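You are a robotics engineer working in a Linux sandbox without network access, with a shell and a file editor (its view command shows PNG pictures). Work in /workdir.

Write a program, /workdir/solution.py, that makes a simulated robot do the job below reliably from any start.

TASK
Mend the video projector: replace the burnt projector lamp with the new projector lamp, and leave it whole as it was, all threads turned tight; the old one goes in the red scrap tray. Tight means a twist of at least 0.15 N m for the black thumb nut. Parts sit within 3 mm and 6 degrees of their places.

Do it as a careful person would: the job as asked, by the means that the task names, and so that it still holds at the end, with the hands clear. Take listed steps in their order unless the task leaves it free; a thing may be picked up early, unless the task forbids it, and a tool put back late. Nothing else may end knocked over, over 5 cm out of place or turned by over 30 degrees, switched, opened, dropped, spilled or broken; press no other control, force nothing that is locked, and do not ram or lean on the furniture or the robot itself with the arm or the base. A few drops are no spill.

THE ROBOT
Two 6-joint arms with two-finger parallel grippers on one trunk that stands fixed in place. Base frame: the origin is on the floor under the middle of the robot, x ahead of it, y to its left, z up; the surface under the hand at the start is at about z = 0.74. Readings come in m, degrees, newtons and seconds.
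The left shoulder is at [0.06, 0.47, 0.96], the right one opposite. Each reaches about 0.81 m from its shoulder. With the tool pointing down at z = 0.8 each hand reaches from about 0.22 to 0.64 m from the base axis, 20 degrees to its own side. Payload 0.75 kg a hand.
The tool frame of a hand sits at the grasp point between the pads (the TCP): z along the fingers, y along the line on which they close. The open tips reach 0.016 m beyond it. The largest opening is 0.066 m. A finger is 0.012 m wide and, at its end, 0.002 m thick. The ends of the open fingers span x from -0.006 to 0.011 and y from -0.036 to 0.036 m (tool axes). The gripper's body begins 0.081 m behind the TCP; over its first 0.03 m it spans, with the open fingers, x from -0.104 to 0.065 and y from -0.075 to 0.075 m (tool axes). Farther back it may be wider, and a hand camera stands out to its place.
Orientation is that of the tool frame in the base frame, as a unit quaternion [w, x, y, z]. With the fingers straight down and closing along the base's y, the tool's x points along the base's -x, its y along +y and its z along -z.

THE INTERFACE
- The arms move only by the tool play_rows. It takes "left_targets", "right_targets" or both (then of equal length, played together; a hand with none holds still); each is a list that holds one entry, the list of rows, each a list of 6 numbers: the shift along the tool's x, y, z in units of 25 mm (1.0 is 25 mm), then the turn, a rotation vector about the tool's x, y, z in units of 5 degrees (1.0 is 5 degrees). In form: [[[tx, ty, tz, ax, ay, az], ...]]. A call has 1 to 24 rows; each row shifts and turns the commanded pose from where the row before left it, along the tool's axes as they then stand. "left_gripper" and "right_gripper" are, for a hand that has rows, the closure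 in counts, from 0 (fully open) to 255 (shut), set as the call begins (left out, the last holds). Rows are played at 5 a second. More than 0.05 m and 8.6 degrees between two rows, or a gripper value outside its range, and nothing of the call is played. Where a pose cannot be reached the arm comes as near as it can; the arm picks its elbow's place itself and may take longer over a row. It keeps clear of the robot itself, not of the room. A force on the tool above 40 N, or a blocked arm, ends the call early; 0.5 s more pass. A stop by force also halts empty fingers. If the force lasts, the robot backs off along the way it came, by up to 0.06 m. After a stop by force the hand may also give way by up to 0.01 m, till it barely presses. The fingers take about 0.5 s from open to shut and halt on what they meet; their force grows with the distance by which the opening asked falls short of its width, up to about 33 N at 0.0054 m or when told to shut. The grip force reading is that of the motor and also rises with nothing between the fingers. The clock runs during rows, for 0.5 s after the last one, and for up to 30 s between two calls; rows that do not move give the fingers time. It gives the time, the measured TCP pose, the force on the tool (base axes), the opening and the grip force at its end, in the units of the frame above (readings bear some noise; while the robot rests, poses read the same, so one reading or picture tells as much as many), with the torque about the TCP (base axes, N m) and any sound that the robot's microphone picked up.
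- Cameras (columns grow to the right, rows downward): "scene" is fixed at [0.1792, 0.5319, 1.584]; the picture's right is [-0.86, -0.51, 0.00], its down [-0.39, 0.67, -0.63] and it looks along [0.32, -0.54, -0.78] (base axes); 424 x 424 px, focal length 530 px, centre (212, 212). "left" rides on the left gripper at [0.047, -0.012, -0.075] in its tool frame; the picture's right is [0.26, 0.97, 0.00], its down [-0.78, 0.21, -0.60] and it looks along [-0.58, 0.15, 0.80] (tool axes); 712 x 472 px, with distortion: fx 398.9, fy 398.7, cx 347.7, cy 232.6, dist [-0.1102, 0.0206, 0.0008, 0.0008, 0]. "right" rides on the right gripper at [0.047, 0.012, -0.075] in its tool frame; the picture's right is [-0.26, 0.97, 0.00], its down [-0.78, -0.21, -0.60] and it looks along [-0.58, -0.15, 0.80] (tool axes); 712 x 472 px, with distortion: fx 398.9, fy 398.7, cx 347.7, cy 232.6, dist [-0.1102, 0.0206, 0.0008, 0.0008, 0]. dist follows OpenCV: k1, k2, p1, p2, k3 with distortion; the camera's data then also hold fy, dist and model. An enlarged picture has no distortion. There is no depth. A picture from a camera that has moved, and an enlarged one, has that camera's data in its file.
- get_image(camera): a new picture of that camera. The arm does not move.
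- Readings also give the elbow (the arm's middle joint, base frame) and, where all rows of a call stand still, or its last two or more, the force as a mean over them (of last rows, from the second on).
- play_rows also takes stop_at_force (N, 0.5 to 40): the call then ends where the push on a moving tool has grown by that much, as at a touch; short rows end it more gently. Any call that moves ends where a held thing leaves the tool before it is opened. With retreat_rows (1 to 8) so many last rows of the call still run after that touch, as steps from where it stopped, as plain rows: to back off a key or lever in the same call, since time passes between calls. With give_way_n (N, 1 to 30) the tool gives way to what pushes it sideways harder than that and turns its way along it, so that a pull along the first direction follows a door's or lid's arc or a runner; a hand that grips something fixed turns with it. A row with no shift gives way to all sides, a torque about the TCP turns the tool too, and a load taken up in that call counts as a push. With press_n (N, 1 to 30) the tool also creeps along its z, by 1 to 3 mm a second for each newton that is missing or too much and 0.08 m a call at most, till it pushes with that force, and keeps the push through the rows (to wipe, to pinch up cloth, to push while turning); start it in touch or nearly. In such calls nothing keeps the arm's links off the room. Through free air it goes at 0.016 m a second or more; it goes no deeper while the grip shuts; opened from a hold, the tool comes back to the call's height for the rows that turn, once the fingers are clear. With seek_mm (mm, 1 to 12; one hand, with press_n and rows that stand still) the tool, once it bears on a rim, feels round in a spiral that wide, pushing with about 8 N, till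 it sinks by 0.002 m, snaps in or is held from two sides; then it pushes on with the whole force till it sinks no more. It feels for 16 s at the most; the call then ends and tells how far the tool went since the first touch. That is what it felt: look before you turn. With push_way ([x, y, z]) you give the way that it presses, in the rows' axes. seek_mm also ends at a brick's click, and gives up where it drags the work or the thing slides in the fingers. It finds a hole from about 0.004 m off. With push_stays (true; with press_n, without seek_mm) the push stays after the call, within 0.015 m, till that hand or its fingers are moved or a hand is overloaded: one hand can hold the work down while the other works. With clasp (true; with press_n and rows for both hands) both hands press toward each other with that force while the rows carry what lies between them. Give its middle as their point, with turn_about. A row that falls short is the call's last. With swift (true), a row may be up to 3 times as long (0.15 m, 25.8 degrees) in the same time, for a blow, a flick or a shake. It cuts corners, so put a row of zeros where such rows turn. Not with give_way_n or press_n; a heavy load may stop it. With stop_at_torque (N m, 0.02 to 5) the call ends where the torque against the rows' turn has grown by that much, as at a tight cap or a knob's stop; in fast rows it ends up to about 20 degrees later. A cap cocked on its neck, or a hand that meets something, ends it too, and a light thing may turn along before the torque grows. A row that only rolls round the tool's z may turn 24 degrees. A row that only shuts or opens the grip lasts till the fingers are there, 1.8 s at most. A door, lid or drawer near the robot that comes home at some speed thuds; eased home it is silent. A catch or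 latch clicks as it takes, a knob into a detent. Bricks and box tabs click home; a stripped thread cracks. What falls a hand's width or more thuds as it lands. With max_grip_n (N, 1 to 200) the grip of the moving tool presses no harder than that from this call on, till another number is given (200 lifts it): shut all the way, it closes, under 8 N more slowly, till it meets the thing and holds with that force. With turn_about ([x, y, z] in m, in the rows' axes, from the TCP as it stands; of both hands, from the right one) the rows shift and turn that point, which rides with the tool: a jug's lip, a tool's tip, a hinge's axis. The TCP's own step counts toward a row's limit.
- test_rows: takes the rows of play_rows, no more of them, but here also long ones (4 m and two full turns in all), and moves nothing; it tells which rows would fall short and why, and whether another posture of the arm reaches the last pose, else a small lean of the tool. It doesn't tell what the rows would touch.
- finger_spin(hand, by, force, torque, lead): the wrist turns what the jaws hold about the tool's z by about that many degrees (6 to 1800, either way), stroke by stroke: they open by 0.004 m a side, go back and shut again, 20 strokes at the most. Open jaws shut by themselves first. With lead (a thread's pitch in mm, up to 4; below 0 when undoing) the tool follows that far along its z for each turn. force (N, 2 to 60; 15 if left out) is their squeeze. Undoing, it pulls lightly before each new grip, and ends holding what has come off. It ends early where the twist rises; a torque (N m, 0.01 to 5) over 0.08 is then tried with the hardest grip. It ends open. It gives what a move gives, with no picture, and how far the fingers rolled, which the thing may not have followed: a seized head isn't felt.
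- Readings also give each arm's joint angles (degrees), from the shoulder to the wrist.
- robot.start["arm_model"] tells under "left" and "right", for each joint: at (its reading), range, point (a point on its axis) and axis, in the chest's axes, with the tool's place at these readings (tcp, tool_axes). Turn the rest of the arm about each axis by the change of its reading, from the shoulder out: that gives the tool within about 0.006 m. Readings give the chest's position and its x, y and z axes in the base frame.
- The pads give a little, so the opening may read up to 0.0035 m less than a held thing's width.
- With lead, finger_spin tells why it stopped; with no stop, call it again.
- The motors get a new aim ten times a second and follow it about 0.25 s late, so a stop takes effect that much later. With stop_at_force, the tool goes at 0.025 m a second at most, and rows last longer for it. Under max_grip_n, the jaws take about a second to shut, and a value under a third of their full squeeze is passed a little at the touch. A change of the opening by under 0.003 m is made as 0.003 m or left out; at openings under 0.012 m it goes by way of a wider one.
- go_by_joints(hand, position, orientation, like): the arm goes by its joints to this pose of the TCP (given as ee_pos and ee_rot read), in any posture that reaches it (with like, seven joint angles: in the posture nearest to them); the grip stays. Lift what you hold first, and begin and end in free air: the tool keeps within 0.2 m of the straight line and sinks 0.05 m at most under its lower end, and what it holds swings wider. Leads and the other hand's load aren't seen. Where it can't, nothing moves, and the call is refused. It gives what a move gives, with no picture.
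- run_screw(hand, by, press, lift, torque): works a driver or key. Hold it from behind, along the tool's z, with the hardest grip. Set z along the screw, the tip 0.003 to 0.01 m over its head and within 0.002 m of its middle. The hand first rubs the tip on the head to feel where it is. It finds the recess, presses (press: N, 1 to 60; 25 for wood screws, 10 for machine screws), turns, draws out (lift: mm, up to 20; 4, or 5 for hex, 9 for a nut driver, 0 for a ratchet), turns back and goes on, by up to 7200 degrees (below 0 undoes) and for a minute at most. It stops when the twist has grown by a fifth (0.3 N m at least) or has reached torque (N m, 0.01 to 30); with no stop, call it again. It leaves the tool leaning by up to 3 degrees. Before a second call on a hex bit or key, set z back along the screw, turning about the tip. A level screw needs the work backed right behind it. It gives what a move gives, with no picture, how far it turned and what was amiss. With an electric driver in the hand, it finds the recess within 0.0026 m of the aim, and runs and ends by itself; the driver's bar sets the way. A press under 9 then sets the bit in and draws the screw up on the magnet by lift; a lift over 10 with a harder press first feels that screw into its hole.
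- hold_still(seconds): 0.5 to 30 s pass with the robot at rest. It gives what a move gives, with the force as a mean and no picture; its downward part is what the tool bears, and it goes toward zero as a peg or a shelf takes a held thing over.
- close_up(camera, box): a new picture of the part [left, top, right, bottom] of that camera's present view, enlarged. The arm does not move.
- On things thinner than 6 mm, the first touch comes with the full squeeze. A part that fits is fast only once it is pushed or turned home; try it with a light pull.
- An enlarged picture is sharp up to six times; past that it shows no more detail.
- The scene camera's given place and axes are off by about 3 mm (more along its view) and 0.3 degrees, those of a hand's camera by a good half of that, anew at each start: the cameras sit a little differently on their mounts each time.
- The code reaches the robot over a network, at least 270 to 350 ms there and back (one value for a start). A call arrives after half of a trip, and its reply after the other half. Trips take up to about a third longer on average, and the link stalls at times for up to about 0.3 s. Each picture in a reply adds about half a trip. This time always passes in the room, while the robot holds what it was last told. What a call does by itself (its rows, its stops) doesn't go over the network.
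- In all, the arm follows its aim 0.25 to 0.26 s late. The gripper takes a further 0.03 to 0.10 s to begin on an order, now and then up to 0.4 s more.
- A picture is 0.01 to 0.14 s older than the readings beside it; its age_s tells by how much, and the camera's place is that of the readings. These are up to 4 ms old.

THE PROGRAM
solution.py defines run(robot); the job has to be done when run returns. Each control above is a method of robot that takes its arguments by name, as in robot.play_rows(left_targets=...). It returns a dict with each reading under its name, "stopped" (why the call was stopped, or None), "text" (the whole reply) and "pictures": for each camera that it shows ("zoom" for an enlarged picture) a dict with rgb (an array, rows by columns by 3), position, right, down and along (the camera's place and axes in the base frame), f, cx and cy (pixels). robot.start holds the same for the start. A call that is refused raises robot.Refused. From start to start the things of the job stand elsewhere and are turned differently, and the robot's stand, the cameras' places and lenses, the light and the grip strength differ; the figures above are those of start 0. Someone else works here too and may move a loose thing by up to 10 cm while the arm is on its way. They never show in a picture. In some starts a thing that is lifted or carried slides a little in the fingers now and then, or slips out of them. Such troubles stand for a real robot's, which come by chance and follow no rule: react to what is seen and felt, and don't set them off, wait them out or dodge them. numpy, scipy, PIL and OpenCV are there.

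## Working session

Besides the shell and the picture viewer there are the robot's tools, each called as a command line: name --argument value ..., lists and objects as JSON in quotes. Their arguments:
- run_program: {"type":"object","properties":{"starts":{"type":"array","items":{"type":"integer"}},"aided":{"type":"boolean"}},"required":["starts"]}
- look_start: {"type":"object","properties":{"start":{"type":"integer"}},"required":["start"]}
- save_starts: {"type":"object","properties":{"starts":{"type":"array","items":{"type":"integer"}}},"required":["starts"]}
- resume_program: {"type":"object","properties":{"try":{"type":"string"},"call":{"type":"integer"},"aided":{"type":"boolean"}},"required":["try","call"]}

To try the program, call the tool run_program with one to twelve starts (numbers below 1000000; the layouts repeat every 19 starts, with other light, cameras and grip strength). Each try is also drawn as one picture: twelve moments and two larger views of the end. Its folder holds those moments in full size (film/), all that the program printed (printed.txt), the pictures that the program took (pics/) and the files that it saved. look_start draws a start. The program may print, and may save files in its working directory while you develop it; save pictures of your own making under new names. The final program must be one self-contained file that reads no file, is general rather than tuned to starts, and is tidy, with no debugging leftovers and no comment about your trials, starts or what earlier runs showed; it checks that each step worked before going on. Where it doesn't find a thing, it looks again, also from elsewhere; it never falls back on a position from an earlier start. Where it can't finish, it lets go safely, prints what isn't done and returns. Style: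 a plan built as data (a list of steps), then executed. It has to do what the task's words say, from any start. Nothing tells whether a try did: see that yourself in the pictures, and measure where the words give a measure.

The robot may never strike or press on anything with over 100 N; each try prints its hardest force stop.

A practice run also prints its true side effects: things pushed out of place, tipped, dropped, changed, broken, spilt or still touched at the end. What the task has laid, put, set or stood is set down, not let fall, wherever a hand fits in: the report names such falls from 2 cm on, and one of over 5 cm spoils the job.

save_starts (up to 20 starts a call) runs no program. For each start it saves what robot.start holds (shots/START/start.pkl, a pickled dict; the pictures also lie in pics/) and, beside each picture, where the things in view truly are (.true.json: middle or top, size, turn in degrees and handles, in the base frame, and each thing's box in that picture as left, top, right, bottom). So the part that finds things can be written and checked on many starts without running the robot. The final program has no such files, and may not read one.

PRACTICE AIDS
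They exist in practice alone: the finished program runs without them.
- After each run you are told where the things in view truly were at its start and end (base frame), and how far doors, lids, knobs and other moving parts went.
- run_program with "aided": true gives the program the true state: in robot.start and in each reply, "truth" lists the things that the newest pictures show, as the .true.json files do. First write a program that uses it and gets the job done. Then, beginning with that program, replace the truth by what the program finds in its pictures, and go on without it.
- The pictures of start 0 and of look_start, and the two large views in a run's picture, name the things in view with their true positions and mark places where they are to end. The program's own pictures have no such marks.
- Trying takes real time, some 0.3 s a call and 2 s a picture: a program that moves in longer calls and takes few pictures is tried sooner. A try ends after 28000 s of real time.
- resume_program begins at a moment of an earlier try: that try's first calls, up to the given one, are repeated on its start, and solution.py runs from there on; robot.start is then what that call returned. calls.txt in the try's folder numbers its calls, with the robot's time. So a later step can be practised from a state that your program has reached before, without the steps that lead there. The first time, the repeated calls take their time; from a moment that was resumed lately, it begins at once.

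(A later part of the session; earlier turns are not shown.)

```bash
cd /workdir && sed -n 260,449p src/f_job.py; cat src/z_dev.py build.py sub.py dv4.py
```

```text
            self.search(arm, self.landmark(thing))

    def set_down(self, arm, T, rim=0.0):
        """Set the load down on a level surface, over a rim of some height."""
        thing = arm.load
        self.travel(arm, up(rim + 25 * MM) @ self.holding(arm, T))
        self.shoot(arm.side)
        self.sight_load(arm)
        arm.settle(up(rim + 20 * MM) @ self.holding(arm, T), 4 * MM)
        height = arm.sink(self.holding(arm, T), beyond=10 * MM)
        self.check_load(arm)
        if height > 9 * MM:
            raise Trouble(f"something is under the {thing.name}")
        self.let_go(arm, None, T)

    def insert(self, arm, seat):
        """Lower the load into its seat in the projector, trying again where it catches."""
        thing, projector, landmark = arm.load, self.projector, self.landmark(self.projector)

        def target(height):
            return up(height) @ self.holding(arm, projector.at() @ seat)

        above = max(thing.entry + 25 * MM, CLEAR_HEIGHT - (projector.at() @ seat)[2, 3])
        self.hover(arm, landmark, lambda: target(above))
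        self.sight_load(arm)
        for attempt in range(14):
            arm.settle(target(thing.entry + 9 * MM), 2 * MM)
            self.check_load(arm)
            self.shoot(arm.side)
            self.sight_load(arm)
            self.sight(arm, landmark)
            shift = pose(turn("z", 137.5 * attempt)[:3, 0] * 0.7 * MM * np.sqrt(max(attempt - 1, 0)))
            point = apply(thing.local, Z * (STUD_TOP * MM - thing.entry) * (thing is self.cover))
            arm.settle(shift @ target(thing.entry + 7 * MM), 0.6 * MM, point)
            height = arm.sink(shift @ target(0), point, thing.entry, 4 * MM)
            self.check_load(arm)
            if height < (1.5 if thing.round else 4) * MM:
                return self.let_go(arm, projector, projector.at() @ seat)
            arm.lift_to(target(thing.entry + 12 * MM)[2, 3])
        raise Trouble(f"the {thing.name} doesn't go into its place")

    def bring(self, thing, goal):
        """Take a thing in a grip that serves at its goal too, by way of the board if one hand can't well do both."""
        best = self.choose_grip(thing, [goal])
        most = max(12, round(tilt_of(best[1])) + 3) if best else MOST_LEAN
        for _ in range(3):
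            if thing.base not in self.arms:
                self.pick(thing, lambda: self.choose_grip(thing, [thing.at(), goal], most) or self.any_grip(thing))
            arm = thing.base
            if self.carries_to(arm, goal):
                return arm
            self.set_down(arm, self.free_spot(arm, lambda T: self.choose_grip(thing, [T, goal], most)))
        raise Trouble(f"no hand gets the {thing.name} to its place")

    # ------------------------------------------------------------ threads

    def nut_rise(self, arm, nut):
        """How far a nut stands above the cover in the last picture."""
        seen = self.stands(arm, nut, nut.at(), (0.5, 0.5, 4, 0.1, 0.1, 1))
        if seen is not None:
            nut.local = up(seen[2]) @ nut.local
        return nut.local[2, 3] - nut.seat[2, 3]

    def take_nut(self, arm, nut, grip, way):
        """Put the fingers round a nut on its stud, with the wrist wound up for a stroke; gives the nut's rise."""
        def target():
            T = self.facing(arm, nut, nut.at()) @ grip
            return T @ turn("z", np.degrees(untwist(inverse(T) @ arm.goal())[5]))

        arm.move(up(LOW) @ target(), 0.008, nut.closure)
        arm.roll(-way * WRIST_LIMIT - arm.wrist())
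        self.look_again(arm, nut)
        rise = self.nut_rise(arm, nut)
        self.straddle(arm, nut, target())
        return rise

    def stroke(self, arm, nut, way, rate=23.9, **options):
        """Turn a nut as far as the wrist goes; gives the rise that this makes and the reason of a stop."""
        start = arm.wrist()
        stopped = arm.roll(way * WRIST_LIMIT - start, 5, rate, closure=255, max_grip_n=nut.force, **options)
        more = (start - arm.wrist()) / 360 * PITCH * self.spans(arm, nut)
        nut.local = up(np.clip(nut.local[2, 3] - nut.seat[2, 3] + more, 0, THREAD)) @ nut.seat
        return more, stopped

    def wind(self, arm, friction):
        """Turn on in small steps until the twist is well past tight; gives the greatest twist."""
        most = 0.0
        for _ in range(16):
            if most > 1.5 * TIGHT or arm.wrist() > WRIST_LIMIT + 8:
                break
            arm.roll(2.5)
            arm.fingers(255, 2)
            most = max(most, arm.twist() - friction)
        return most

    # ------------------------------------------------------------ steps

    def survey(self):
        right, left = self.arms
        for arm in self.arms:
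            arm.move(arm.home, closure=0)
        self.shoot("scene")
        guess = pose((0.46, -0.03, CASE_TOP))
        whole = Shape([PROJECTOR.edges, COVER.edges], COVER.solids)
        view = View(self.picture, camera_of(self.picture))
        T, share, _ = view.find(whole, guess, guess, (100, 100, 1, 0.3, 0.3, 30), 40, 36, 0.2)
        self.projector.put(None, pose((*T[:2, 3], CASE_TOP)) @ turn("z", yaw_of(T)) if share > 0.35 else guess)
        for name in ("old lamp", "bar", "cover", "right nut", "left nut"):
            self.things[name].base, self.things[name].local = self.projector, self.things[name].seat
        if share <= 0.35:
            self.search(right, self.cover)
        self.board = up(BOARD - CASE_TOP) @ self.projector.at()
        for arm, thing, place in ((left, self.things["new lamp"], at_mm(30, 280)), (right, self.tray, at_mm(40, -190))):
            thing.put(None, self.board @ place)
            self.search(arm, thing)

    def undo(self, nut):
        arm, grip = self.approach(nut, lambda: self.any_grip(nut))
        undone = 0.0
        for _ in range(16):
            rise = self.take_nut(arm, nut, grip, -1)
            if rise < THREAD - 1.5 * MM:
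                undone = min(undone, rise + 0.7 * MM)
            undone += self.stroke(arm, nut, -1)[0]
            arm.fingers(nut.closure, 2)
            if undone > THREAD + 0.9 * MM:
                return self.rise(arm)
        self.rise(arm)
        raise Trouble(f"the {nut.name} doesn't come loose")

    def lay_aside(self, thing):
        if thing.base not in self.arms:
            self.pick(thing, lambda: self.any_grip(thing))
        self.set_down(thing.base, self.free_spot(thing.base))

    def scrap(self, thing):
        def goal():
            square = (yaw_of(self.tray.at()) - yaw_of(self.board) + 45) % 90 - 45
            return pose(self.tray.at()[:3, 3] + Z * 4 * MM, (self.board @ turn("z", square))[:3, :3])

        arm = self.bring(thing, goal())
        self.hover(arm, self.tray, lambda: up(CLEAR_HEIGHT - BOARD) @ self.holding(arm, goal()))
        self.set_down(arm, goal(), rim=24 * MM)
        if not self.sight(arm, self.tray):
            self.search(arm, self.tray)
        if np.abs(apply(inverse(self.tray.at()), thing.at()[:3, 3])[:2]).max() > 30 * MM:
            raise Trouble(f"the {thing.name} isn't in the tray")

    def fit(self, thing):
        seat = up(THREAD) @ thing.seat if thing.round else thing.seat
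        arm = self.bring(thing, self.projector.at() @ seat)
        self.insert(arm, seat)
        spread = (0.5, 0.5, 4, 0.1, 0.1, 1) if thing.round else (2, 2, 3, 2, 2, 3)
        self.stands(arm, thing, thing.at(), spread)

    def tighten(self, nut):
        arm, grip = self.approach(nut, lambda: self.any_grip(nut))
        free = []
        for _ in range(16):
            rise = self.take_nut(arm, nut, grip, 1)
            stopped = self.stroke(arm, nut, 1, 8 if rise < 2 * MM else 23.9, stop_at_torque=0.8 * TIGHT)[1]
            friction = np.median(free) if free else TIGHT
            twist = self.wind(arm, friction) if stopped or arm.twist() > friction + 0.8 * TIGHT else 0
            free += [] if twist else [arm.twist()]
            arm.fingers(nut.closure, 2)
            if twist > 1.3 * TIGHT and rise < 2 * MM:
                print(f"The {nut.name} is tight at {twist:.2f} N m.")
                return self.rise(arm)
        self.rise(arm)
        raise Trouble(f"the {nut.name} doesn't get tight")

    def withdraw(self):
        for arm in self.arms:
            self.go_over(arm, arm.home)


PLAN = [
    ("survey",),
    ("undo", "right nut"), ("lay_aside", "right nut"),
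    ("undo", "left nut"), ("lay_aside", "left nut"),
    ("lay_aside", "cover"),
    ("lay_aside", "bar"),
    ("scrap", "old lamp"),
    ("fit", "new lamp"),
    ("fit", "bar"),
    ("fit", "cover"),
    ("fit", "right nut"), ("tighten", "right nut"),
    ("fit", "left nut"), ("tighten", "left nut"),
    ("withdraw",),
]


# ================================================================ development harness
import pickle, base64, traceback, time
np.set_printoptions(precision=1, suppress=True, linewidth=200, floatmode="fixed")
JOB = [None]
def log(*a):
    with open("log.txt", "a") as f: print(f"{JOB[0].state['time_s']:6.1f}", *a, file=f)
def d6(x): return f"{x[:3]*1e3}{np.degrees(x[3:])}"
def wrap(cls, name, before=None, after=None):
    f = getattr(cls, name)
    def g(s, *a, **k):
        b = before(s, *a, **k) if before else None
        r = f(s, *a, **k)
        if after: after(s, b, r, *a, **k)
        return r
    setattr(cls, name, g)
FITS = []; N = [0, 0]
wrap(View, "find", after=lambda s, b, r, shape, *a, **k: FITS.append((s, shape, r)))
def mark(tag):
    v, shape, r = max(FITS, key=lambda f: merit(f[2])); im = JOB[0].canvas
    for u in v.edges(shape, r[0])[1]: cv2.circle(im, (int(u[0]*16), int(u[1]*16)), 14, (0, 255, 0), -1, cv2.LINE_AA, 4)
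    cv2.imwrite(f"v{N[0]:03d}.jpg", im, [cv2.IMWRITE_JPEG_QUALITY, 88])
    t = " ".join(f"{f[2][1]:.2f}/{f[2][2]}" for f in FITS); FITS.clear(); return f"v{N[0]:03d} {tag} {t}"
def shot(s, b, r, camera):
    pic = dict(s.picture); pic["rgb"] = cv2.imencode(".png", pic["rgb"])[1]
    pickle.dump(dict(pic=pic, camera=camera, snap=snap(s), state={k: v for k, v in s.state.items() if k not in ("pictures", "arm_model")}), open(f"v{N[0]:03d}.pkl", "wb"))
wrap(Job, "shoot", after=shot)
def fresh(s, b, r, name, **k):
    if name == "get_image": N[0] += 1; s.canvas = r["pictures"][k["camera"]]["rgb"][:, :, ::-1].copy(); FITS.clear()
wrap(Job, "call", after=fresh)
wrap(Job, "sight", lambda s, arm, t, roam=0: (arm.error.copy(), t.at()), lambda s, b, r, arm, t, roam=0: log(mark(f"sight {arm.side[0]} {t.name}"), "OK" if r else "FAIL", "err", d6(arm.error), "moved", gap(b[1], t.at())[:2]*1e3, f"{np.degrees(gap(b[1], t.at())[5]):.1f}"))
wrap(Job, "sight_load", lambda s, arm, **k: arm.load.local, lambda s, b, r, arm, **k: log(mark(f"load {arm.load.name}"), "OK" if r else "FAIL", "change", d6(gap(b, arm.load.local))))
wrap(Job, "stands", after=lambda s, b, r, arm, t, T, *a: log(mark(f"stands {t.name}"), None if r is None else d6(r)))
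def called(s, b, r, name, **k):
    N[1] += 1
    extra = [l for l in r["text"].split("\n") if "sound" in l.lower() or "short" in l.lower() or "heard" in l.lower()]
    if r.get("stopped") or extra or name == "finger_spin": log("  !!", name, r.get("stopped"), extra, r["text"][:300] if name == "finger_spin" else "")
wrap(Job, "call", after=called)
def traced(s, b, r, aims, closure=None, **k):
    import sys
    f, names = sys._getframe(2), []
    while f and len(names) < 3:
        if f.f_code.co_name not in ("g", "follow"): names.append(f.f_code.co_name)
        f = f.f_back
    with open("trace.txt", "a") as o: print(f"{s.bot.state['time_s']:6.1f} {s.side[0]} {'<'.join(names)[:24]:24s} n{len(aims):2d} z{s.at()[2,3]*1e3:6.1f} off", d6(gap(s.goal(), s.at())), "aim-q", " ".join(f"{v:5.2f}" for v in np.degrees(s.q + s.lead + FRICTION * s.sense - s.joints())), "F", np.round(s.get("force")).astype(int), f"w{s.get('grip_width')*1e3:.1f} M{s.twist():.2f}", file=o)
    with open("trace.pkl", "ab") as o: pickle.dump(dict(t=s.bot.state["time_s"], side=s.side, who=names, n=len(aims), q=s.q, aim=s.q + s.lead + FRICTION * s.sense, at=s.joints(), F=s.get("force"), M=s.get("moment"), stop=r), o)
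wrap(Arm, "send", after=traced)
wrap(Arm, "calibrate", lambda s, p: s.mount, lambda s, b, r, p: print("mount", s.side, s.calibrated, d6(gap(b, s.mount))) if not s.calibrated else None)
def pt(s, T, point=np.zeros(3)):
    e = gap(T, s.at()); e[:3] = apply(s.at(), point) - apply(T, point); return d6(e)
wrap(Arm, "settle", lambda s, *a, **k: N[1], lambda s, b, r, T, within, point=np.zeros(3): (N[1] > b) and log("  settle", r, N[1]-b, pt(s, T, point)))
wrap(Arm, "sink", lambda s, *a, **k: N[1], lambda s, b, r, T, point=np.zeros(3), *a, **k: log("  sink", N[1]-b, pt(s, T, point), "F", s.get("force")))
wrap(Job, "stroke", lambda s, arm, *a, **k: arm.at(), lambda s, b, r, arm, nut, *a, **k: log("  stroke", f"{r[0]*1e3:.2f} rise {(nut.local[2,3]-nut.seat[2,3])*1e3:.1f}", gap(b, arm.at())[:3]*1e3, "w", arm.get("grip_width"), f"M {arm.twist():.2f}"))
wrap(Job, "wind", after=lambda s, b, r, arm, f: log("  wind", f"{r:.2f} + {f:.2f}"))
wrap(Job, "choose_grip", after=lambda s, b, r, t, *a, **k: log("  grip", t.name, r and (r[0].side, round(tilt_of(r[1])), round(yaw_of(r[1])))))
wrap(Job, "free_spot", after=lambda s, b, r, t, *a: log("  spot", t.load.name, (inverse(s.board) @ r)[:2, 3]*1e3))
def snap(job):
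    ref = lambda o: None if o is None else getattr(o, "side", None) or o.name
    return dict(t=job.state["time_s"], n=N[0], board=job.board,
        arms={a.side: {k: (ref(v) if k == "load" else v) for k, v in a.__dict__.items() if k != "bot"} for a in job.arms},
        things={n: (ref(t.base), t.local, t.width) for n, t in job.things.items()})
def restore(robot, d):
    job = Job.__new__(Job); job.robot = robot; job.state = dict(robot.start); job.things = make_things(); job.arms = []
    job.projector, job.cover, job.tray = (job.things[n] for n in ("projector", "cover", "tray")); job.board = d["board"]; N[0] = d["n"]
    for side, v in d["arms"].items():
        a = Arm.__new__(Arm); a.__dict__.update(v); a.bot = job; a.load = job.things.get(v["load"]); job.arms.append(a)
    names = {**job.things, **{a.side: a for a in job.arms}, None: None}
    for n, (b, T, w) in d["things"].items(): job.things[n].base, job.things[n].local, job.things[n].width = names[b], T, w
    return job
def run(robot):
    job = JOB[0] = restore(robot, pickle.loads(base64.b64decode(BLOB))) if BLOB else Job(robot)
    for i, (action, *names) in list(enumerate(PLAN))[FIRST:LAST]:
        log("=====", i, action, names); pickle.dump(snap(job), open(f"ck{i}.pkl", "wb"))
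        for attempt in range(3):
            try:
                getattr(job, action)(*(job.things[n] for n in names)); break
            except Trouble as e:
                log("TROUBLE", e); print(i, action, names, e)
        else:
            return
    pickle.dump(snap(job), open(f"ck{LAST}.pkl", "wb")); log("DONE")
import sys,base64,pickle,os
# build.py [last] [run_dir first]   |  build.py final
parts=''.join(open(f'src/{f}.py').read() for f in ('a_math','b_shapes','c_vision','d_arm','e_things','f_job'))
a=sys.argv[1:]
if a and a[0]=='final': open('solution.py','w').write(parts+open('src/g_run.py').read()); sys.exit()
last=int(a[0]) if a else 99; blob=None; first=0
if len(a)>1:
    first=int(a[2]); raw=open(f'{a[1]}/ck{first}.pkl','rb').read(); blob=base64.b64encode(raw).decode(); t=pickle.loads(raw)['t']
    print('call',[l.split()[0] for l in open(a[1]+'/calls.txt') if l[0].isdigit() and abs(float(l.split()[1])-t)<0.051])
extra=open('src/y_try.py').read() if os.path.exists('src/y_try.py') else ''
open('solution.py','w').write(parts+open('src/z_dev.py').read()+extra+f'\nBLOB={blob!r}\nFIRST,LAST={first},{last}\n')
def sub(f,a,b):
    f='/workdir/src/'+[x for x in __import__('os').listdir('/workdir/src') if x[0]==f][0]
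    s=open(f).read(); assert s.count(a)==1,(f,a,s.count(a)); open(f,'w').write(s.replace(a,b))
import sys,pickle,json,glob,os
exec(''.join(open(f'/workdir/src/{f}.py').read() for f in ('a_math','b_shapes','c_vision','d_arm','e_things','f_job')))
np.set_printoptions(precision=2, suppress=True, linewidth=200, floatmode="fixed")
def ld(f):
    d=pickle.load(open(f,'rb')); d['pic']['rgb']=cv2.imdecode(d['pic']['rgb'],1); return d
def reading(st,side): return pose(st[side+'_ee_pos'], Rotation.from_quat(np.roll(st[side+'_ee_rot'],-1)).as_matrix())
def toolview(pic,st,side): return View(pic,inverse(reading(st,side))@camera_of(pic))
def gam(im,g=0.5): return (255*(im/255.)**g).astype(np.uint8)

def mk(run,v):
    d=ld(f'{run}/v{v:03d}.pkl')
    class R: pass
    r=R(); r.start=pickle.load(open(f'/workdir/shots/0/start.pkl','rb')); j=Job(r); j.state.update(d['state']); j.picture=d['pic']; sn=d['snap']; j.board=sn['board']
    for a in j.arms: a.__dict__.update(sn['arms'][a.side]); a.load=j.things.get(a.load)
    if '019_' in run:
        for a in j.arms: a.believe(nudged(a.reading(),a.error))
    names={**j.things,**{a.side:a for a in j.arms},None:None}
    for n,(b,T,w) in sn['things'].items(): j.things[n].base,j.things[n].local,j.things[n].width=names[b],T,w
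    return j,names.get(d['camera'])
```

```bash
cd /workdir && ls runs | tail -12; ls runs/*020* | head -20; for d in runs/*020*; do echo $d; grep -c . $d/log.txt; grep -n "=====\|TROUBLE\|DONE" $d/log.txt | awk '{printf "%s | ", $0} END {print ""}' | cut -c1-1800; done
```

```text
017_start6
017_start9
019_start0
019_start18
019_start3
019_start5
019_start6
019_start9
020_start0
020_start18
020_start5
020_start6
runs/020_start0:
calls.txt
ck0.pkl
ck1.pkl
ck2.pkl
ck3.pkl
ck4.pkl
ck5.pkl
ck6.pkl
ck7.pkl
ck8.pkl
film
film.png
log.txt
pics
printed.txt
solution.py
trace.pkl
trace.txt
v001.pkl
runs/020_start0
294
1:   0.0 ===== 0 survey [] | 6:  27.1 ===== 1 undo ['right nut'] | 46: 189.0 ===== 2 lay_aside ['right nut'] | 58: 233.8 ===== 3 undo ['left nut'] | 99: 403.1 ===== 4 lay_aside ['left nut'] | 111: 444.7 ===== 5 lay_aside ['cover'] | 123: 499.1 ===== 6 lay_aside ['bar'] | 135: 547.8 ===== 7 scrap ['old lamp'] | 150: 611.0 ===== 8 fit ['new lamp'] | 235: 992.7 TROUBLE the new lamp doesn't go into its place | 280:1190.5 TROUBLE the right hand doesn't come up | 294:1235.1 TROUBLE the right hand doesn't come up | 
runs/020_start18
404
1:   0.0 ===== 0 survey [] | 4:  18.4 ===== 1 undo ['right nut'] | 46: 177.9 ===== 2 lay_aside ['right nut'] | 58: 220.0 ===== 3 undo ['left nut'] | 106: 412.1 ===== 4 lay_aside ['left nut'] | 118: 453.2 ===== 5 lay_aside ['cover'] | 130: 498.6 ===== 6 lay_aside ['bar'] | 142: 543.9 ===== 7 scrap ['old lamp'] | 147: 559.0 TROUBLE the old lamp isn't where it was | 162: 612.6 ===== 8 fit ['new lamp'] | 211: 821.1 ===== 9 fit ['bar'] | 230: 892.2 ===== 10 fit ['cover'] | 247: 945.3 ===== 11 fit ['right nut'] | 264: 997.8 ===== 12 tighten ['right nut'] | 303:1191.8 ===== 13 fit ['left nut'] | 320:1254.3 ===== 14 tighten ['left nut'] | 403:1934.0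 ===== 15 withdraw [] | 404:1940.7 DONE | 
runs/020_start5
217
1:   0.0 ===== 0 survey [] | 5:  20.5 ===== 1 undo ['right nut'] | 43: 180.1 ===== 2 lay_aside ['right nut'] | 55: 221.0 ===== 3 undo ['left nut'] | 93: 383.2 ===== 4 lay_aside ['left nut'] | 104: 425.4 ===== 5 lay_aside ['cover'] | 116: 472.4 ===== 6 lay_aside ['bar'] | 128: 522.0 ===== 7 scrap ['old lamp'] | 134: 537.6 TROUBLE the old lamp isn't where it was | 161: 646.0 ===== 8 fit ['new lamp'] | 185: 746.8 ===== 9 fit ['bar'] | 201: 800.5 ===== 10 fit ['cover'] | 209: 827.8 TROUBLE the cover has left the fingers | 213: 827.8 TROUBLE the cover is out of reach | 217: 827.8 TROUBLE the cover is out of reach | 
runs/020_start6
516
1:   0.0 ===== 0 survey [] | 4:  18.6 ===== 1 undo ['right nut'] | 41: 175.3 ===== 2 lay_aside ['right nut'] | 53: 221.6 ===== 3 undo ['left nut'] | 59: 236.5 TROUBLE the right arm was stopped in row 3 (right hand): the force on the tool passed its limit at 44 N (the readings are from after the stop); the commanded pose is now the measured one | 61: 242.8 TROUBLE the right hand doesn't come up | 100: 404.8 ===== 4 lay_aside ['left nut'] | 111: 446.9 ===== 5 lay_aside ['cover'] | 123: 499.5 ===== 6 lay_aside ['bar'] | 135: 546.9 ===== 7 scrap ['old lamp'] | 149: 601.2 ===== 8 fit ['new lamp'] | 179: 733.5 ===== 9 fit ['bar'] | 199: 800.5 ===== 10 fit ['cover'] | 216: 854.1 ===== 11 fit ['right nut'] | 237: 925.3 ===== 12 tighten ['right nut'] | 280:1149.3 ===== 13 fit ['left nut'] | 289:1176.9 TROUBLE the right arm was stopped in row 11 (right hand): the force on the tool passed its limit at 40 N (the readings are from after the stop); the commanded pose is now the measured one | 298:1184.7 TROUBLE the right arm was stopped in row 3 (right hand): the force on the tool passed its limit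 at 45 N (the readings are from after the stop); the commanded pose is now the measured one | 309:1209.0 ===== 14 tighten ['left nut'] | 417:2157.6 TROUBLE the left nut doesn't get tight | 515:2987.7 ===== 15 withdraw [] | 516:2996.5 DONE | 
```

```bash
cd /workdir && sed -n 247,404p runs/020_start18/log.txt | cut -c1-170
```

```text
 945.3 ===== 11 fit ['right nut']
 945.3   grip right nut ('right', 0, 0)
 945.3   grip right nut ('right', 0, 0)
 950.9 v081 sight r right nut 0.77/60 0.69/54 OK err [-5.8 -1.7 -0.8][-0.3 -1.0 -3.7] moved [0.3 0.4] 0.1
 953.3 v082 sight r right nut 0.74/58 0.67/52 OK err [-5.8 -1.7 -0.1][-0.3 -1.0 -3.7] moved [ 0.1 -0.0] 0.0
 955.6   settle True 1 [0.4 1.4 0.6][0.0 0.2 0.3]
 960.1   sink 3 [-0.3  0.4  0.0][ 0.0  0.3 -0.2] F [0.7, 1.5, 2.3]
 963.8 v083 load right nut 0.41/18 0.55/24 OK change [ 0.2  0.0 -0.2][ 0.0 -0.0 -0.0]
 971.0 v084 sight r cover 0.65/55 0.62/52 OK err [-5.8 -1.7 -0.5][-0.3 -1.0 -3.7] moved [-0.2  1.2] -0.4
 971.0 v084 load right nut 0.25/11 0.72/33 OK change [ 3.5 -0.0  0.1][-0.0 -0.0  0.0]
 981.0   settle True 5 [-0.9 -0.9 -2.1][0.2 0.4 0.1]
 981.0 v085 load right nut 0.21/10 0.59/30 OK change [ 3.8 -0.1 -2.6][ 0.0 -0.0 -0.1]
 981.0 v085 sight r cover 0.59/70 0.67/79 OK err [-5.8 -1.7  0.0][-0.3 -1.0 -3.7] moved [ 1.2 -0.2] 0.9
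 985.1   settle True 2 [0.2 0.3 1.4][ 0.2 -0.5 -0.0]
 992.8   sink 6 [ 0.3 -0.2 -1.0][-0.1 -0.5 -0.0] F [1.7, 0.4, 7.0]
 997.8 v086 sight r cover 0.71/159 0.72/160 OK err [-5.8 -1.7 -0.6][-0.5 -0.9 -3.7] moved [-0.5 -0.5] 0.0
 997.8 v086 stands right nut 0.63/49 [ 0.2 -0.2 -0.8][0.0 0.0 0.0]
 997.8 ===== 12 tighten ['right nut']
 997.8   grip right nut ('right', 0, 0)
 999.8 v087 sight r cover 0.69/154 0.72/160 OK err [-5.8 -1.7 -0.1][-0.6 -0.9 -3.7] moved [1.7 0.4] -0.1
1004.7 v088 sight r cover 0.74/183 0.74/182 OK err [-5.8 -1.7 -0.6][-0.4 -0.9 -3.7] moved [-1.1 -0.2] -0.3
1004.7 v088 stands right nut 0.68/53 [ 0.1 -0.4 -0.3][ 0.0  0.0 -0.0]
1009.0   sink 2 [-1.2 -1.0  0.1][-0.9  0.5 -0.3] F [-3.4, -4.0, 0.3]
1015.2   stroke -0.90 rise 4.8 [ 0.3 -0.5 -0.7] w 0.0238 M 0.09
1022.0 v089 sight r cover 0.81/179 0.82/181 OK err [-5.8 -1.7 -0.0][-0.5 -1.0 -3.7] moved [-0.8 -0.6] 0.1
1022.0 v089 stands right nut 0.58/45 [ 0.2 -0.2  0.1][ 0.0  0.0 -0.0]
1024.1   settle True 1 [ 0.9  0.5 -0.9][0.0 0.0 0.7]
1030.3   sink 4 [-0.2 -0.1 -1.4][ 0.0  0.1 -0.0] F [-0.7, -0.2, 1.3]
1035.3   stroke -0.91 rise 4.0 [ 0.4 -0.7 -1.0] w 0.0233 M 0.10
1042.0 v090 sight r cover 0.84/174 0.82/170 OK err [-5.8 -1.7 -0.1][-0.6 -1.0 -3.7] moved [0.7 0.2] 0.0
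1042.0 v090 stands right nut 0.67/52 [ 0.1 -0.2 -0.0][ 0.0  0.0 -0.0]
1044.3   settle True 1 [-1.4 -0.7 -0.7][-0.3  0.7  0.9]
1050.5   sink 4 [-0.8 -0.3 -1.0][-0.1  0.2 -0.2] F [-0.7, -0.9, 1.2]
1055.1   stroke -0.91 rise 3.1 [ 0.6 -0.3 -1.1] w 0.022 M 0.07
1061.8 v091 sight r cover 0.83/172 0.82/171 OK err [-5.8 -1.7  0.0][-0.5 -0.9 -3.7] moved [0.2 0.3] -0.0
1061.8 v091 stands right nut 0.56/44 [ 0.0 -0.2 -0.1][ 0.0  0.0 -0.0]
1064.1   settle True 1 [-0.1 -0.0  0.6][0.0 0.4 0.7]
1070.2   sink 4 [ 0.3  0.3 -0.6][0.3 0.1 0.0] F [0.6, 0.2, 1.7]
1075.3   stroke -0.91 rise 2.1 [ 0.2  0.2 -1.2] w 0.0222 M 0.06
1082.0 v092 sight r cover 0.82/171 0.82/172 OK err [-5.8 -1.7 -0.3][-0.6 -0.9 -3.7] moved [-0.2 -0.2] -0.0
1082.0 v092 stands right nut 0.67/52 [ 0.2 -0.3  0.1][0.0 0.0 0.0]
1084.2   settle True 1 [-0.8 -0.6 -1.7][-0.5  0.7  0.5]
1088.9   sink 3 [-0.7  0.7  0.9][ 0.1  0.3 -0.0] F [1.8, 1.2, 2.4]
1093.9   stroke -0.91 rise 1.3 [ 0.1 -1.8 -1.3] w 0.0233 M 0.07
1100.8 v093 sight r cover 0.80/165 0.83/170 OK err [-5.8 -1.7 -0.1][-0.6 -0.7 -3.7] moved [0.3 0.6] 0.4
1100.8 v093 stands right nut 0.62/48 [ 0.1 -0.3 -0.0][0.0 0.0 0.0]
1102.9   settle True 1 [-1.7 -0.9 -1.0][-0.2  0.6  0.5]
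1109.1   sink 4 [-0.2 -0.0 -0.3][ 0.1 -0.0  0.1] F [-0.7, -1.3, 1.4]
1121.6   stroke -0.91 rise 0.4 [ 0.2 -0.2 -1.2] w 0.0238 M 0.05
1128.3 v094 sight r cover 0.78/159 0.77/157 OK err [-5.8 -1.7  0.2][-0.6 -0.7 -3.7] moved [-0.5 -0.7] -0.4
1128.3 v094 stands right nut 0.64/50 [ 0.2 -0.2  0.2][0.0 0.0 0.0]
1130.5   settle True 1 [-0.5 -0.8 -0.9][-0.7  0.6  0.3]
1136.4   sink 4 [ 1.3  1.5 -0.1][ 0.1 -0.1  0.1] F [1.4, 1.1, 1.6]
1147.5   !! play_rows stopped in row 12 (right hand): the torque grew by the amount asked; the commanded pose is now the measured one [] 
1147.5   stroke -0.66 rise 0.0 [-2.5 -0.2 -0.9] w 0.0227 M -0.13
1186.9   wind 0.20 + 0.07
1191.8 ===== 13 fit ['left nut']
1191.8   grip left nut ('right', 15, 0)
1191.8   grip left nut ('right', 15, 0)
1198.8 v095 sight r left nut 0.68/53 0.63/49 OK err [-5.8 -1.7 -0.6][-0.6 -0.7 -3.7] moved [ 0.9 -0.4] 0.0
1201.2 v096 sight r left nut 0.65/51 0.54/42 OK err [-5.8 -1.7 -0.2][-0.6 -0.7 -3.7] moved [-0.3  0.4] 0.0
1203.5   settle True 1 [1.0 0.7 3.4][ 0.4 -0.2 -0.4]
1208.1   sink 3 [0.5 0.0 0.7][ 0.2 -0.1 -0.1] F [1.4, 0.4, 1.4]
1211.8 v097 load left nut 0.67/31 0.70/32 OK change [-0.1  0.1 -0.2][ 0.1 -0.0 -0.0]
1219.3 v098 sight r cover 0.69/100 0.66/96 OK err [-5.8 -1.7 -0.7][-0.6 -0.7 -3.7] moved [ 1.5 -0.9] 0.4
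1219.3 v098 load left nut 0.32/15 0.80/39 OK change [ 3.2 -0.1 -0.4][ 0.1 -0.0 -0.1]
1232.3   settle True 6 [-0.4 -1.2  2.3][3.9 3.6 0.4]
1232.3 v099 load left nut 0.56/27 0.67/33 OK change [ 0.1 -0.0 -0.0][ 0.1  0.0 -0.1]
1232.3 v099 sight r cover 0.72/106 0.71/104 OK err [-5.8 -1.7 -0.5][-0.6 -0.7 -3.7] moved [0.3 0.4] 0.2
1240.4   settle True 6 [0.2 0.1 1.8][-0.1 -0.7  0.3]
1249.4   sink 7 [-0.0 -0.1 -1.2][-0.2 -0.4 -0.1] F [3.1, 3.2, 9.1]
1254.3 v100 sight r cover 0.70/95 0.73/99 OK err [-5.8 -1.7 -0.5][-0.4 -0.9 -3.7] moved [ 0.3 -0.8] 0.1
1254.3 v100 stands left nut 0.64/50 [-0.1 -0.1 -1.0][ 0.0 -0.0  0.0]
1254.3 ===== 14 tighten ['left nut']
1254.3   grip left nut ('right', 15, 0)
1256.3 v101 sight r cover 0.73/111 0.80/121 OK err [-5.8 -1.7 -0.7][-0.3 -1.1 -3.7] moved [0.3 0.6] -0.2
1261.3 v102 sight r cover 0.65/93 0.68/97 OK err [-5.8 -1.7  0.3][ 0.1 -1.3 -3.7] moved [-0.5  0.4] -0.5
1261.3 v102 stands left nut 0.49/38 [ 0.0 -0.4  0.0][ 0.0 -0.0  0.0]
1267.7   sink 4 [1.0 0.9 0.3][ 0.7 -0.2  0.3] F [1.2, 1.3, 2.1]
1271.9   !! play_rows stopped in row 15 (right hand): the torque grew by the amount asked; the commanded pose is now the measured one [] 
1271.9   stroke -0.53 rise 5.5 [-5.3 -2.2 -4.5] w 0.0227 M -0.05
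1311.3   wind 0.00 + 0.15
1317.4 v103 sight r cover 0.68/89 0.66/87 OK err [-5.8 -1.7  0.7][ 0.1 -1.3 -3.7] moved [-1.0 -0.5] -0.3
1317.4 v103 stands left nut 0.53/41 [ 0.2 -0.4  0.3][0.0 0.0 0.0]
1322.3   settle True 3 [ 0.2 -0.3 -3.0][-0.5  0.3 -0.1]
1327.2   sink 3 [ 0.3 -0.3 -0.2][-0.4  0.3  0.0] F [4.0, 2.6, 2.0]
1330.3   !! play_rows stopped in row 8 (right hand): the torque grew by the amount asked; the commanded pose is now the measured one [] 
1330.3   stroke -0.15 rise 5.6 [-0.3 -0.5 -0.3] w 0.0235 M -0.05
1370.9   wind 0.01 + 0.15
1375.8 v104 sight r cover 0.65/96 0.64/94 OK err [-5.8 -1.7  0.5][ 0.2 -1.3 -3.7] moved [ 0.1 -0.1] 0.2
1375.8 v104 stands left nut 0.54/42 [-0.1 -0.3 -0.7][ 0.0 -0.0  0.0]
1381.2   sink 3 [-0.8 -1.0 -0.9][-0.2  0.1  0.1] F [-0.5, -1.3, 1.2]
1384.1   !! play_rows stopped in row 9 (right hand): the torque grew by the amount asked; the commanded pose is now the measured one [] 
1384.1   stroke -0.11 rise 4.8 [-0.7  1.1 -0.1] w 0.0233 M -0.08
1423.8   wind 0.01 + 0.15
1428.8 v105 sight r cover 0.67/97 0.68/99 OK err [-5.8 -1.7  0.4][ 0.2 -1.3 -3.7] moved [0.6 0.7] 0.1
1428.8 v105 stands left nut 0.44/34 [-0.1 -0.4 -0.1][ 0.0 -0.0 -0.0]
1435.5   sink 4 [-0.1 -0.3 -2.0][ 0.2 -0.0  0.1] F [2.4, 3.4, 2.1]
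1439.9   !! play_rows stopped in row 15 (right hand): the torque grew by the amount asked; the commanded pose is now the measured one [] 
1439.9   stroke -0.58 rise 4.1 [-1.4 -0.4 -1.5] w 0.0231 M -0.09
1479.7   wind 0.01 + 0.15
1486.1 v106 sight r cover 0.70/97 0.76/105 OK err [-5.8 -1.7  0.5][ 0.2 -1.4 -3.7] moved [-0.4 -0.6] 0.1
1486.1 v106 stands left nut 0.59/46 [-0.0 -0.4 -0.1][ 0.0 -0.0  0.0]
1488.2   settle True 1 [-0.9 -0.8 -1.7][-0.3  0.3  0.4]
1494.4   sink 4 [-0.2 -0.7 -2.3][ 0.1 -0.1 -0.0] F [0.2, -0.1, 0.5]
1496.6   !! play_rows stopped in row 7 (right hand): the torque grew by the amount asked; the commanded pose is now the measured one [] 
1496.6   stroke -0.03 rise 4.0 [-0.5  0.5 -0.3] w 0.0244 M -0.05
1536.4   wind 0.09 + 0.15
1540.9 v107 sight r cover 0.67/96 0.64/92 OK err [-5.8 -1.7  0.4][ 0.2 -1.4 -3.7] moved [-0.6 -0.2] -0.2
1540.9 v107 stands left nut 0.46/36 [-0.1 -0.5 -0.4][ 0.0 -0.0 -0.0]
1543.2   settle True 1 [1.0 1.3 2.8][-0.0  0.1  0.7]
1549.6   sink 4 [-0.0 -0.2 -0.8][-0.1  0.4 -0.1] F [0.2, 0.1, 1.8]
1552.2   !! play_rows stopped in row 8 (right hand): the torque grew by the amount asked; the commanded pose is now the measured one [] 
1552.2   stroke -0.12 rise 3.5 [ 0.1 -0.2 -0.4] w 0.0235 M -0.08
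1591.8   wind 0.01 + 0.15
1596.7 v108 sight r cover 0.59/84 0.67/95 OK err [-5.8 -1.7  0.3][ 0.3 -1.4 -3.7] moved [0.4 0.1] 0.0
1596.7 v108 stands left nut 0.54/42 [-0.1 -0.4  0.1][ 0.0 -0.0 -0.0]
1600.2   settle True 2 [-0.9 -0.2 -0.9][0.1 0.8 0.4]
1606.4   sink 4 [ 0.2  0.0 -1.0][0.2 0.2 0.1] F [-0.4, 1.3, 2.1]
1609.5   !! play_rows stopped in row 6 (right hand): the torque grew by the amount asked; the commanded pose is now the measured one [] 
1609.5   stroke -0.02 rise 3.5 [ 0.3 -0.1 -1.0] w 0.0229 M -0.05
1649.4   wind 0.04 + 0.15
1653.9 v109 sight r cover 0.62/90 0.66/95 OK err [-5.8 -1.7  0.8][ 0.2 -1.4 -3.7] moved [-0.1  0.0] -0.0
1653.9 v109 stands left nut 0.54/42 [-0.2 -0.4 -0.4][ 0.0 -0.0 -0.0]
1660.5   sink 4 [ 0.4 -0.9 -0.3][-0.1  0.2 -0.1] F [-3.8, -4.1, 1.2]
1663.6   !! play_rows stopped in row 8 (right hand): the torque grew by the amount asked; the commanded pose is now the measured one [] 
1663.6   stroke -0.06 rise 3.1 [-0.4  0.7 -0.7] w 0.0231 M -0.04
1703.5   wind 0.03 + 0.15
1708.1 v110 sight r cover 0.65/90 0.69/96 OK err [-5.8 -1.7  0.3][ 0.3 -1.4 -3.7] moved [0.4 0.2] 0.1
1708.1 v110 stands left nut 0.49/38 [ 0.0 -0.4  0.6][ 0.0 -0.0 -0.0]
1710.3   settle True 1 [-1.4 -1.0 -2.4][-0.7  0.5  0.6]
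1716.2   sink 4 [ 0.1  0.5 -0.9][ 0.0 -0.3  0.3] F [1.9, 1.4, 1.2]
1719.7   !! play_rows stopped in row 8 (right hand): the torque grew by the amount asked; the commanded pose is now the measured one [] 
1719.7   stroke -0.10 rise 3.5 [-0.2 -1.0 -1.1] w 0.0233 M -0.08
1759.1   wind 0.04 + 0.15
1764.0 v111 sight r cover 0.73/99 0.71/97 OK err [-5.8 -1.7  0.7][ 0.3 -1.4 -3.7] moved [-0.4 -0.4] 0.0
1764.0 v111 stands left nut 0.51/40 [-0.1 -0.3 -0.5][ 0.0 -0.0  0.0]
1768.7   settle True 3 [-0.4 -0.1  2.0][-0.2  0.4  0.4]
1775.1   sink 4 [-0.5  0.2  0.6][-0.0  0.2  0.1] F [-3.1, -4.2, 0.8]
1779.4   !! play_rows stopped in row 15 (right hand): the torque grew by the amount asked; the commanded pose is now the measured one [] 
1779.4   stroke -0.57 rise 2.5 [-0.7 -0.5 -1.4] w 0.0231 M -0.08
1819.0   wind 0.06 + 0.15
1825.2 v112 sight r cover 0.65/82 0.63/80 OK err [-5.8 -1.7  0.6][ 0.2 -1.4 -3.7] moved [-0.0  0.1] -0.0
1825.2 v112 stands left nut 0.49/38 [-0.0 -0.3 -0.1][ 0.0 -0.0 -0.0]
1827.3   settle True 1 [-0.6 -0.6 -0.3][-0.5 -0.2  0.5]
1833.6   sink 4 [-0.4 -0.3 -0.2][-0.2 -0.3  0.1] F [-2.4, -1.6, 0.4]
1836.3   !! play_rows stopped in row 9 (right hand): the torque grew by the amount asked; the commanded pose is now the measured one [] 
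1836.3   stroke -0.16 rise 2.2 [ 0.1 -0.5  0.5] w 0.0253 M -0.08
1875.8   wind 0.00 + 0.15
1880.7 v113 sight r cover 0.71/96 0.73/99 OK err [-5.8 -1.7  0.5][ 0.2 -1.4 -3.7] moved [ 0.0 -0.0] -0.2
1880.7 v113 stands left nut 0.53/41 [-0.2 -0.3 -0.4][ 0.0 -0.0 -0.0]
1885.7   settle True 3 [-0.5 -1.1  0.1][-0.8  0.2  0.2]
1891.9   sink 4 [-0.1 -0.5 -3.7][-0.7  0.2 -0.1] F [-3.4, -3.5, 0.3]
1894.4   !! play_rows stopped in row 9 (right hand): the torque grew by the amount asked; the commanded pose is now the measured one [] 
1894.4   stroke -0.05 rise 1.8 [-0.3  0.4  0.2] w 0.0242 M -0.10
1929.1   wind 0.23 + 0.10
1934.0 ===== 15 withdraw []
1940.7 DONE
```

```bash
cd /workdir && sed -n 53,75p runs/020_start6/log.txt | cut -c1-170; awk '$1>215 && $1<262' runs/020_start6/trace.txt | cut -c1-200
```

```text
 221.6 ===== 3 undo ['left nut']
 221.6   grip left nut ('right', 6, 0)
 229.1 v018 sight r cover 0.69/119 0.71/123 OK err [ 4.0  5.4 -0.4][-1.3 -1.9  1.2] moved [ 1.2 -1.0] 0.3
 234.3 v019 sight r cover 0.51/91 0.70/129 OK err [ 4.0  5.4 -0.6][-1.3 -1.8  1.2] moved [4.5 6.4] -0.1
 234.3 v019 stands left nut 0.37/27 None
 236.5   !! play_rows stopped in row 3 (right hand): the force on the tool passed its limit at 44 N (the readings are from after the stop); the commanded pose is now the 
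 236.5 TROUBLE the right arm was stopped in row 3 (right hand): the force on the tool passed its limit at 44 N (the readings are from after the stop); the commanded pose 
 236.5   grip left nut ('right', 9, 0)
 242.8 TROUBLE the right hand doesn't come up
 242.8   grip left nut ('right', 9, 0)
 249.8 v020 sight r cover 0.70/112 0.71/113 OK err [4.0 5.4 0.3][-1.5 -1.9  1.2] moved [ 0.3 -0.0] -0.2
 255.1 v021 sight r cover 0.62/104 0.62/105 OK err [4.0 5.4 0.6][-1.3 -1.9  1.2] moved [-0.0 -0.3] 0.3
 255.1 v021 stands left nut 0.54/42 [ 0.3  0.1 -0.4][-0.0  0.0  0.0]
 260.7   settle True 3 [0.5 0.2 3.3][ 0.3 -0.0 -0.3]
 264.4   sink 2 [-0.1  0.3 -0.9][0.2 0.2 0.2] F [3.2, 3.4, 2.3]
 269.1   stroke 0.91 rise 0.5 [0.6 0.0 1.1] w 0.0222 M -0.11
 276.5 v022 sight r cover 0.61/93 0.61/93 OK err [ 4.0  5.4 -0.1][-1.3 -1.9  1.2] moved [ 0.0 -1.4] 0.1
 276.5 v022 stands left nut 0.55/43 [-0.6  1.0  0.1][-0.0 -0.0 -0.0]
 282.1   sink 3 [ 0.0 -0.1  0.0][-0.5  0.1  0.1] F [2.6, 1.8, 2.2]
 286.9   stroke 0.91 rise 1.5 [-0.6  1.2  0.0] w 0.0222 M -0.13
 294.4 v023 sight r cover 0.69/102 0.68/100 OK err [ 4.0  5.4 -0.3][-1.4 -1.8  1.2] moved [0.4 0.3] -0.4
 294.4 v023 stands left nut 0.55/43 [-0.7  1.0 -0.0][-0.0 -0.0 -0.0]
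 296.7   settle True 1 [-0.8  0.5 -1.5][-0.1 -0.2 -0.6]
 216.2 r steer<sink<set_down      n 2 z 769.6 off [ 0.7 -0.0  1.6][ 0.2 -0.1  0.1] aim-q -0.04  0.86  0.29  0.13 -0.43  0.33 F [-1 -1 12] w23.6 M-0.05
 218.0 r fingers<let_go<set_down  n 4 z 769.3 off [ 0.2  0.5 -0.3][ 0.3 -0.0  0.0] aim-q -0.10  0.58  0.28 -0.04 -0.18  0.34 F [-3 -1  5] w37.4 M-0.01
 220.1 r move<rise<let_go         n 6 z 819.0 off [ 0.1  0.1 -0.3][ 0.3  0.1 -0.1] aim-q -0.02 -0.51 -0.44 -0.24 -0.07  0.59 F [ 0  0 -4] w37.6 M0.03
 221.6 r fingers<rise<let_go      n 2 z 819.4 off [0.6 0.7 0.1][0.5 0.0 0.0] aim-q  0.06 -0.47 -0.39 -0.52 -0.00  1.02 F [ 0  0 -4] w65.5 M-0.03
 225.5 r steer<lift_to<go_over    n11 z 899.2 off [  0.6  -0.9 -13.0][-0.3  0.2 -0.1] aim-q  0.16 -0.42 -0.57 -0.29 -0.15  0.84 F [ 0  0 -4] w65.5 M0.03
 229.1 r move<go_over<travel      n13 z 890.6 off [  3.0   0.2 -25.9][-0.7  0.4  0.1] aim-q  0.28  0.18 -0.55 -0.16 -0.17 -0.02 F [-10  -9  -1] w65.5 M-0.06
 231.7 r move<take_nut<undo       n 5 z 869.0 off [  2.2   1.3 -18.4][-0.5  0.1  0.6] aim-q  0.16  0.32  1.29 -0.19 -1.26  0.33 F [ 4  2 12] w37.4 M0.03
 234.3 r roll<take_nut<undo       n 8 z 869.0 off [ 10.2 -22.3 -18.4][-2.8  1.1  0.4] aim-q  1.92  0.26  0.08  0.87 -3.07  2.04 F [-11 -17  10] w38.0 M0.68
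 236.5 r move<settle<straddle     n 3 z 868.8 off [0.0 0.0 0.0][-0.0  0.0 -0.0] aim-q  0.00  1.66  0.84 -0.32 -2.55  0.00 F [6 4 6] w37.8 M0.05
 238.5 r steer<lift_to<go_over    n 5 z 875.1 off [  3.7   0.2 -29.6][-0.6 -0.1  0.1] aim-q  0.03 -0.64 -0.90  0.20  0.37  0.12 F [-8 -8 -5] w37.6 M0.12
 240.2 r steer<lift_to<go_over    n 4 z 893.5 off [  1.6   0.3 -10.2][ 0.1 -0.2 -0.1] aim-q  0.10  0.38 -2.00  0.24  1.77  0.07 F [-3 -3 -3] w37.6 M0.01
 241.5 r steer<lift_to<go_over    n 2 z 895.8 off [-1.2 -0.7 -5.2][-0.2  0.4 -0.0] aim-q  0.10  0.42 -2.86  0.16  2.15  0.06 F [-1  0 -3] w37.6 M0.04
 242.8 r steer<lift_to<go_over    n 2 z 899.0 off [-0.8 -0.5 -1.6][-0.2  0.1 -0.0] aim-q  0.07  0.50 -3.22  0.23  2.17  0.03 F [-2 -2 -4] w37.6 M0.04
 249.8 r move<go_over<travel      n25 z 925.1 off [0.1 0.7 8.5][ 0.6 -0.5 -0.1] aim-q -0.21  0.09 -1.95  0.16  1.75 -0.43 F [7 6 0] w37.6 M-0.05
 252.5 r move<take_nut<undo       n 5 z 902.2 off [ 3.4  2.7 14.6][ 1.1 -1.1 -0.2] aim-q -0.14  1.01 -0.53  0.16  1.27 -0.50 F [2 2 3] w37.6 M-0.06
 255.1 r roll<take_nut<undo       n 8 z 900.9 off [ 3.3  2.1 13.3][ 0.7 -1.0  0.9] aim-q  0.04  0.22 -0.62  0.21  1.03  0.56 F [ 1  0 -1] w37.6 M0.06
 257.2 r move<settle<straddle     n 2 z 896.4 off [3.0 1.6 9.2][ 0.7 -0.7  0.5] aim-q  0.11  0.14 -0.89  0.05  1.43  0.27 F [8 8 0] w37.6 M0.05
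 259.2 r steer<settle<straddle    n 5 z 892.9 off [1.0 0.6 6.1][ 0.3 -0.3 -0.4] aim-q  0.12  0.93 -0.45  0.17  1.06  0.37 F [4 2 2] w37.6 M0.06
 260.7 r steer<settle<straddle    n 3 z 890.5 off [0.5 0.2 3.4][ 0.0 -0.1 -0.3] aim-q  0.09  0.92  0.08  0.28  0.60 -0.55 F [1 1 2] w37.6 M-0.05
```

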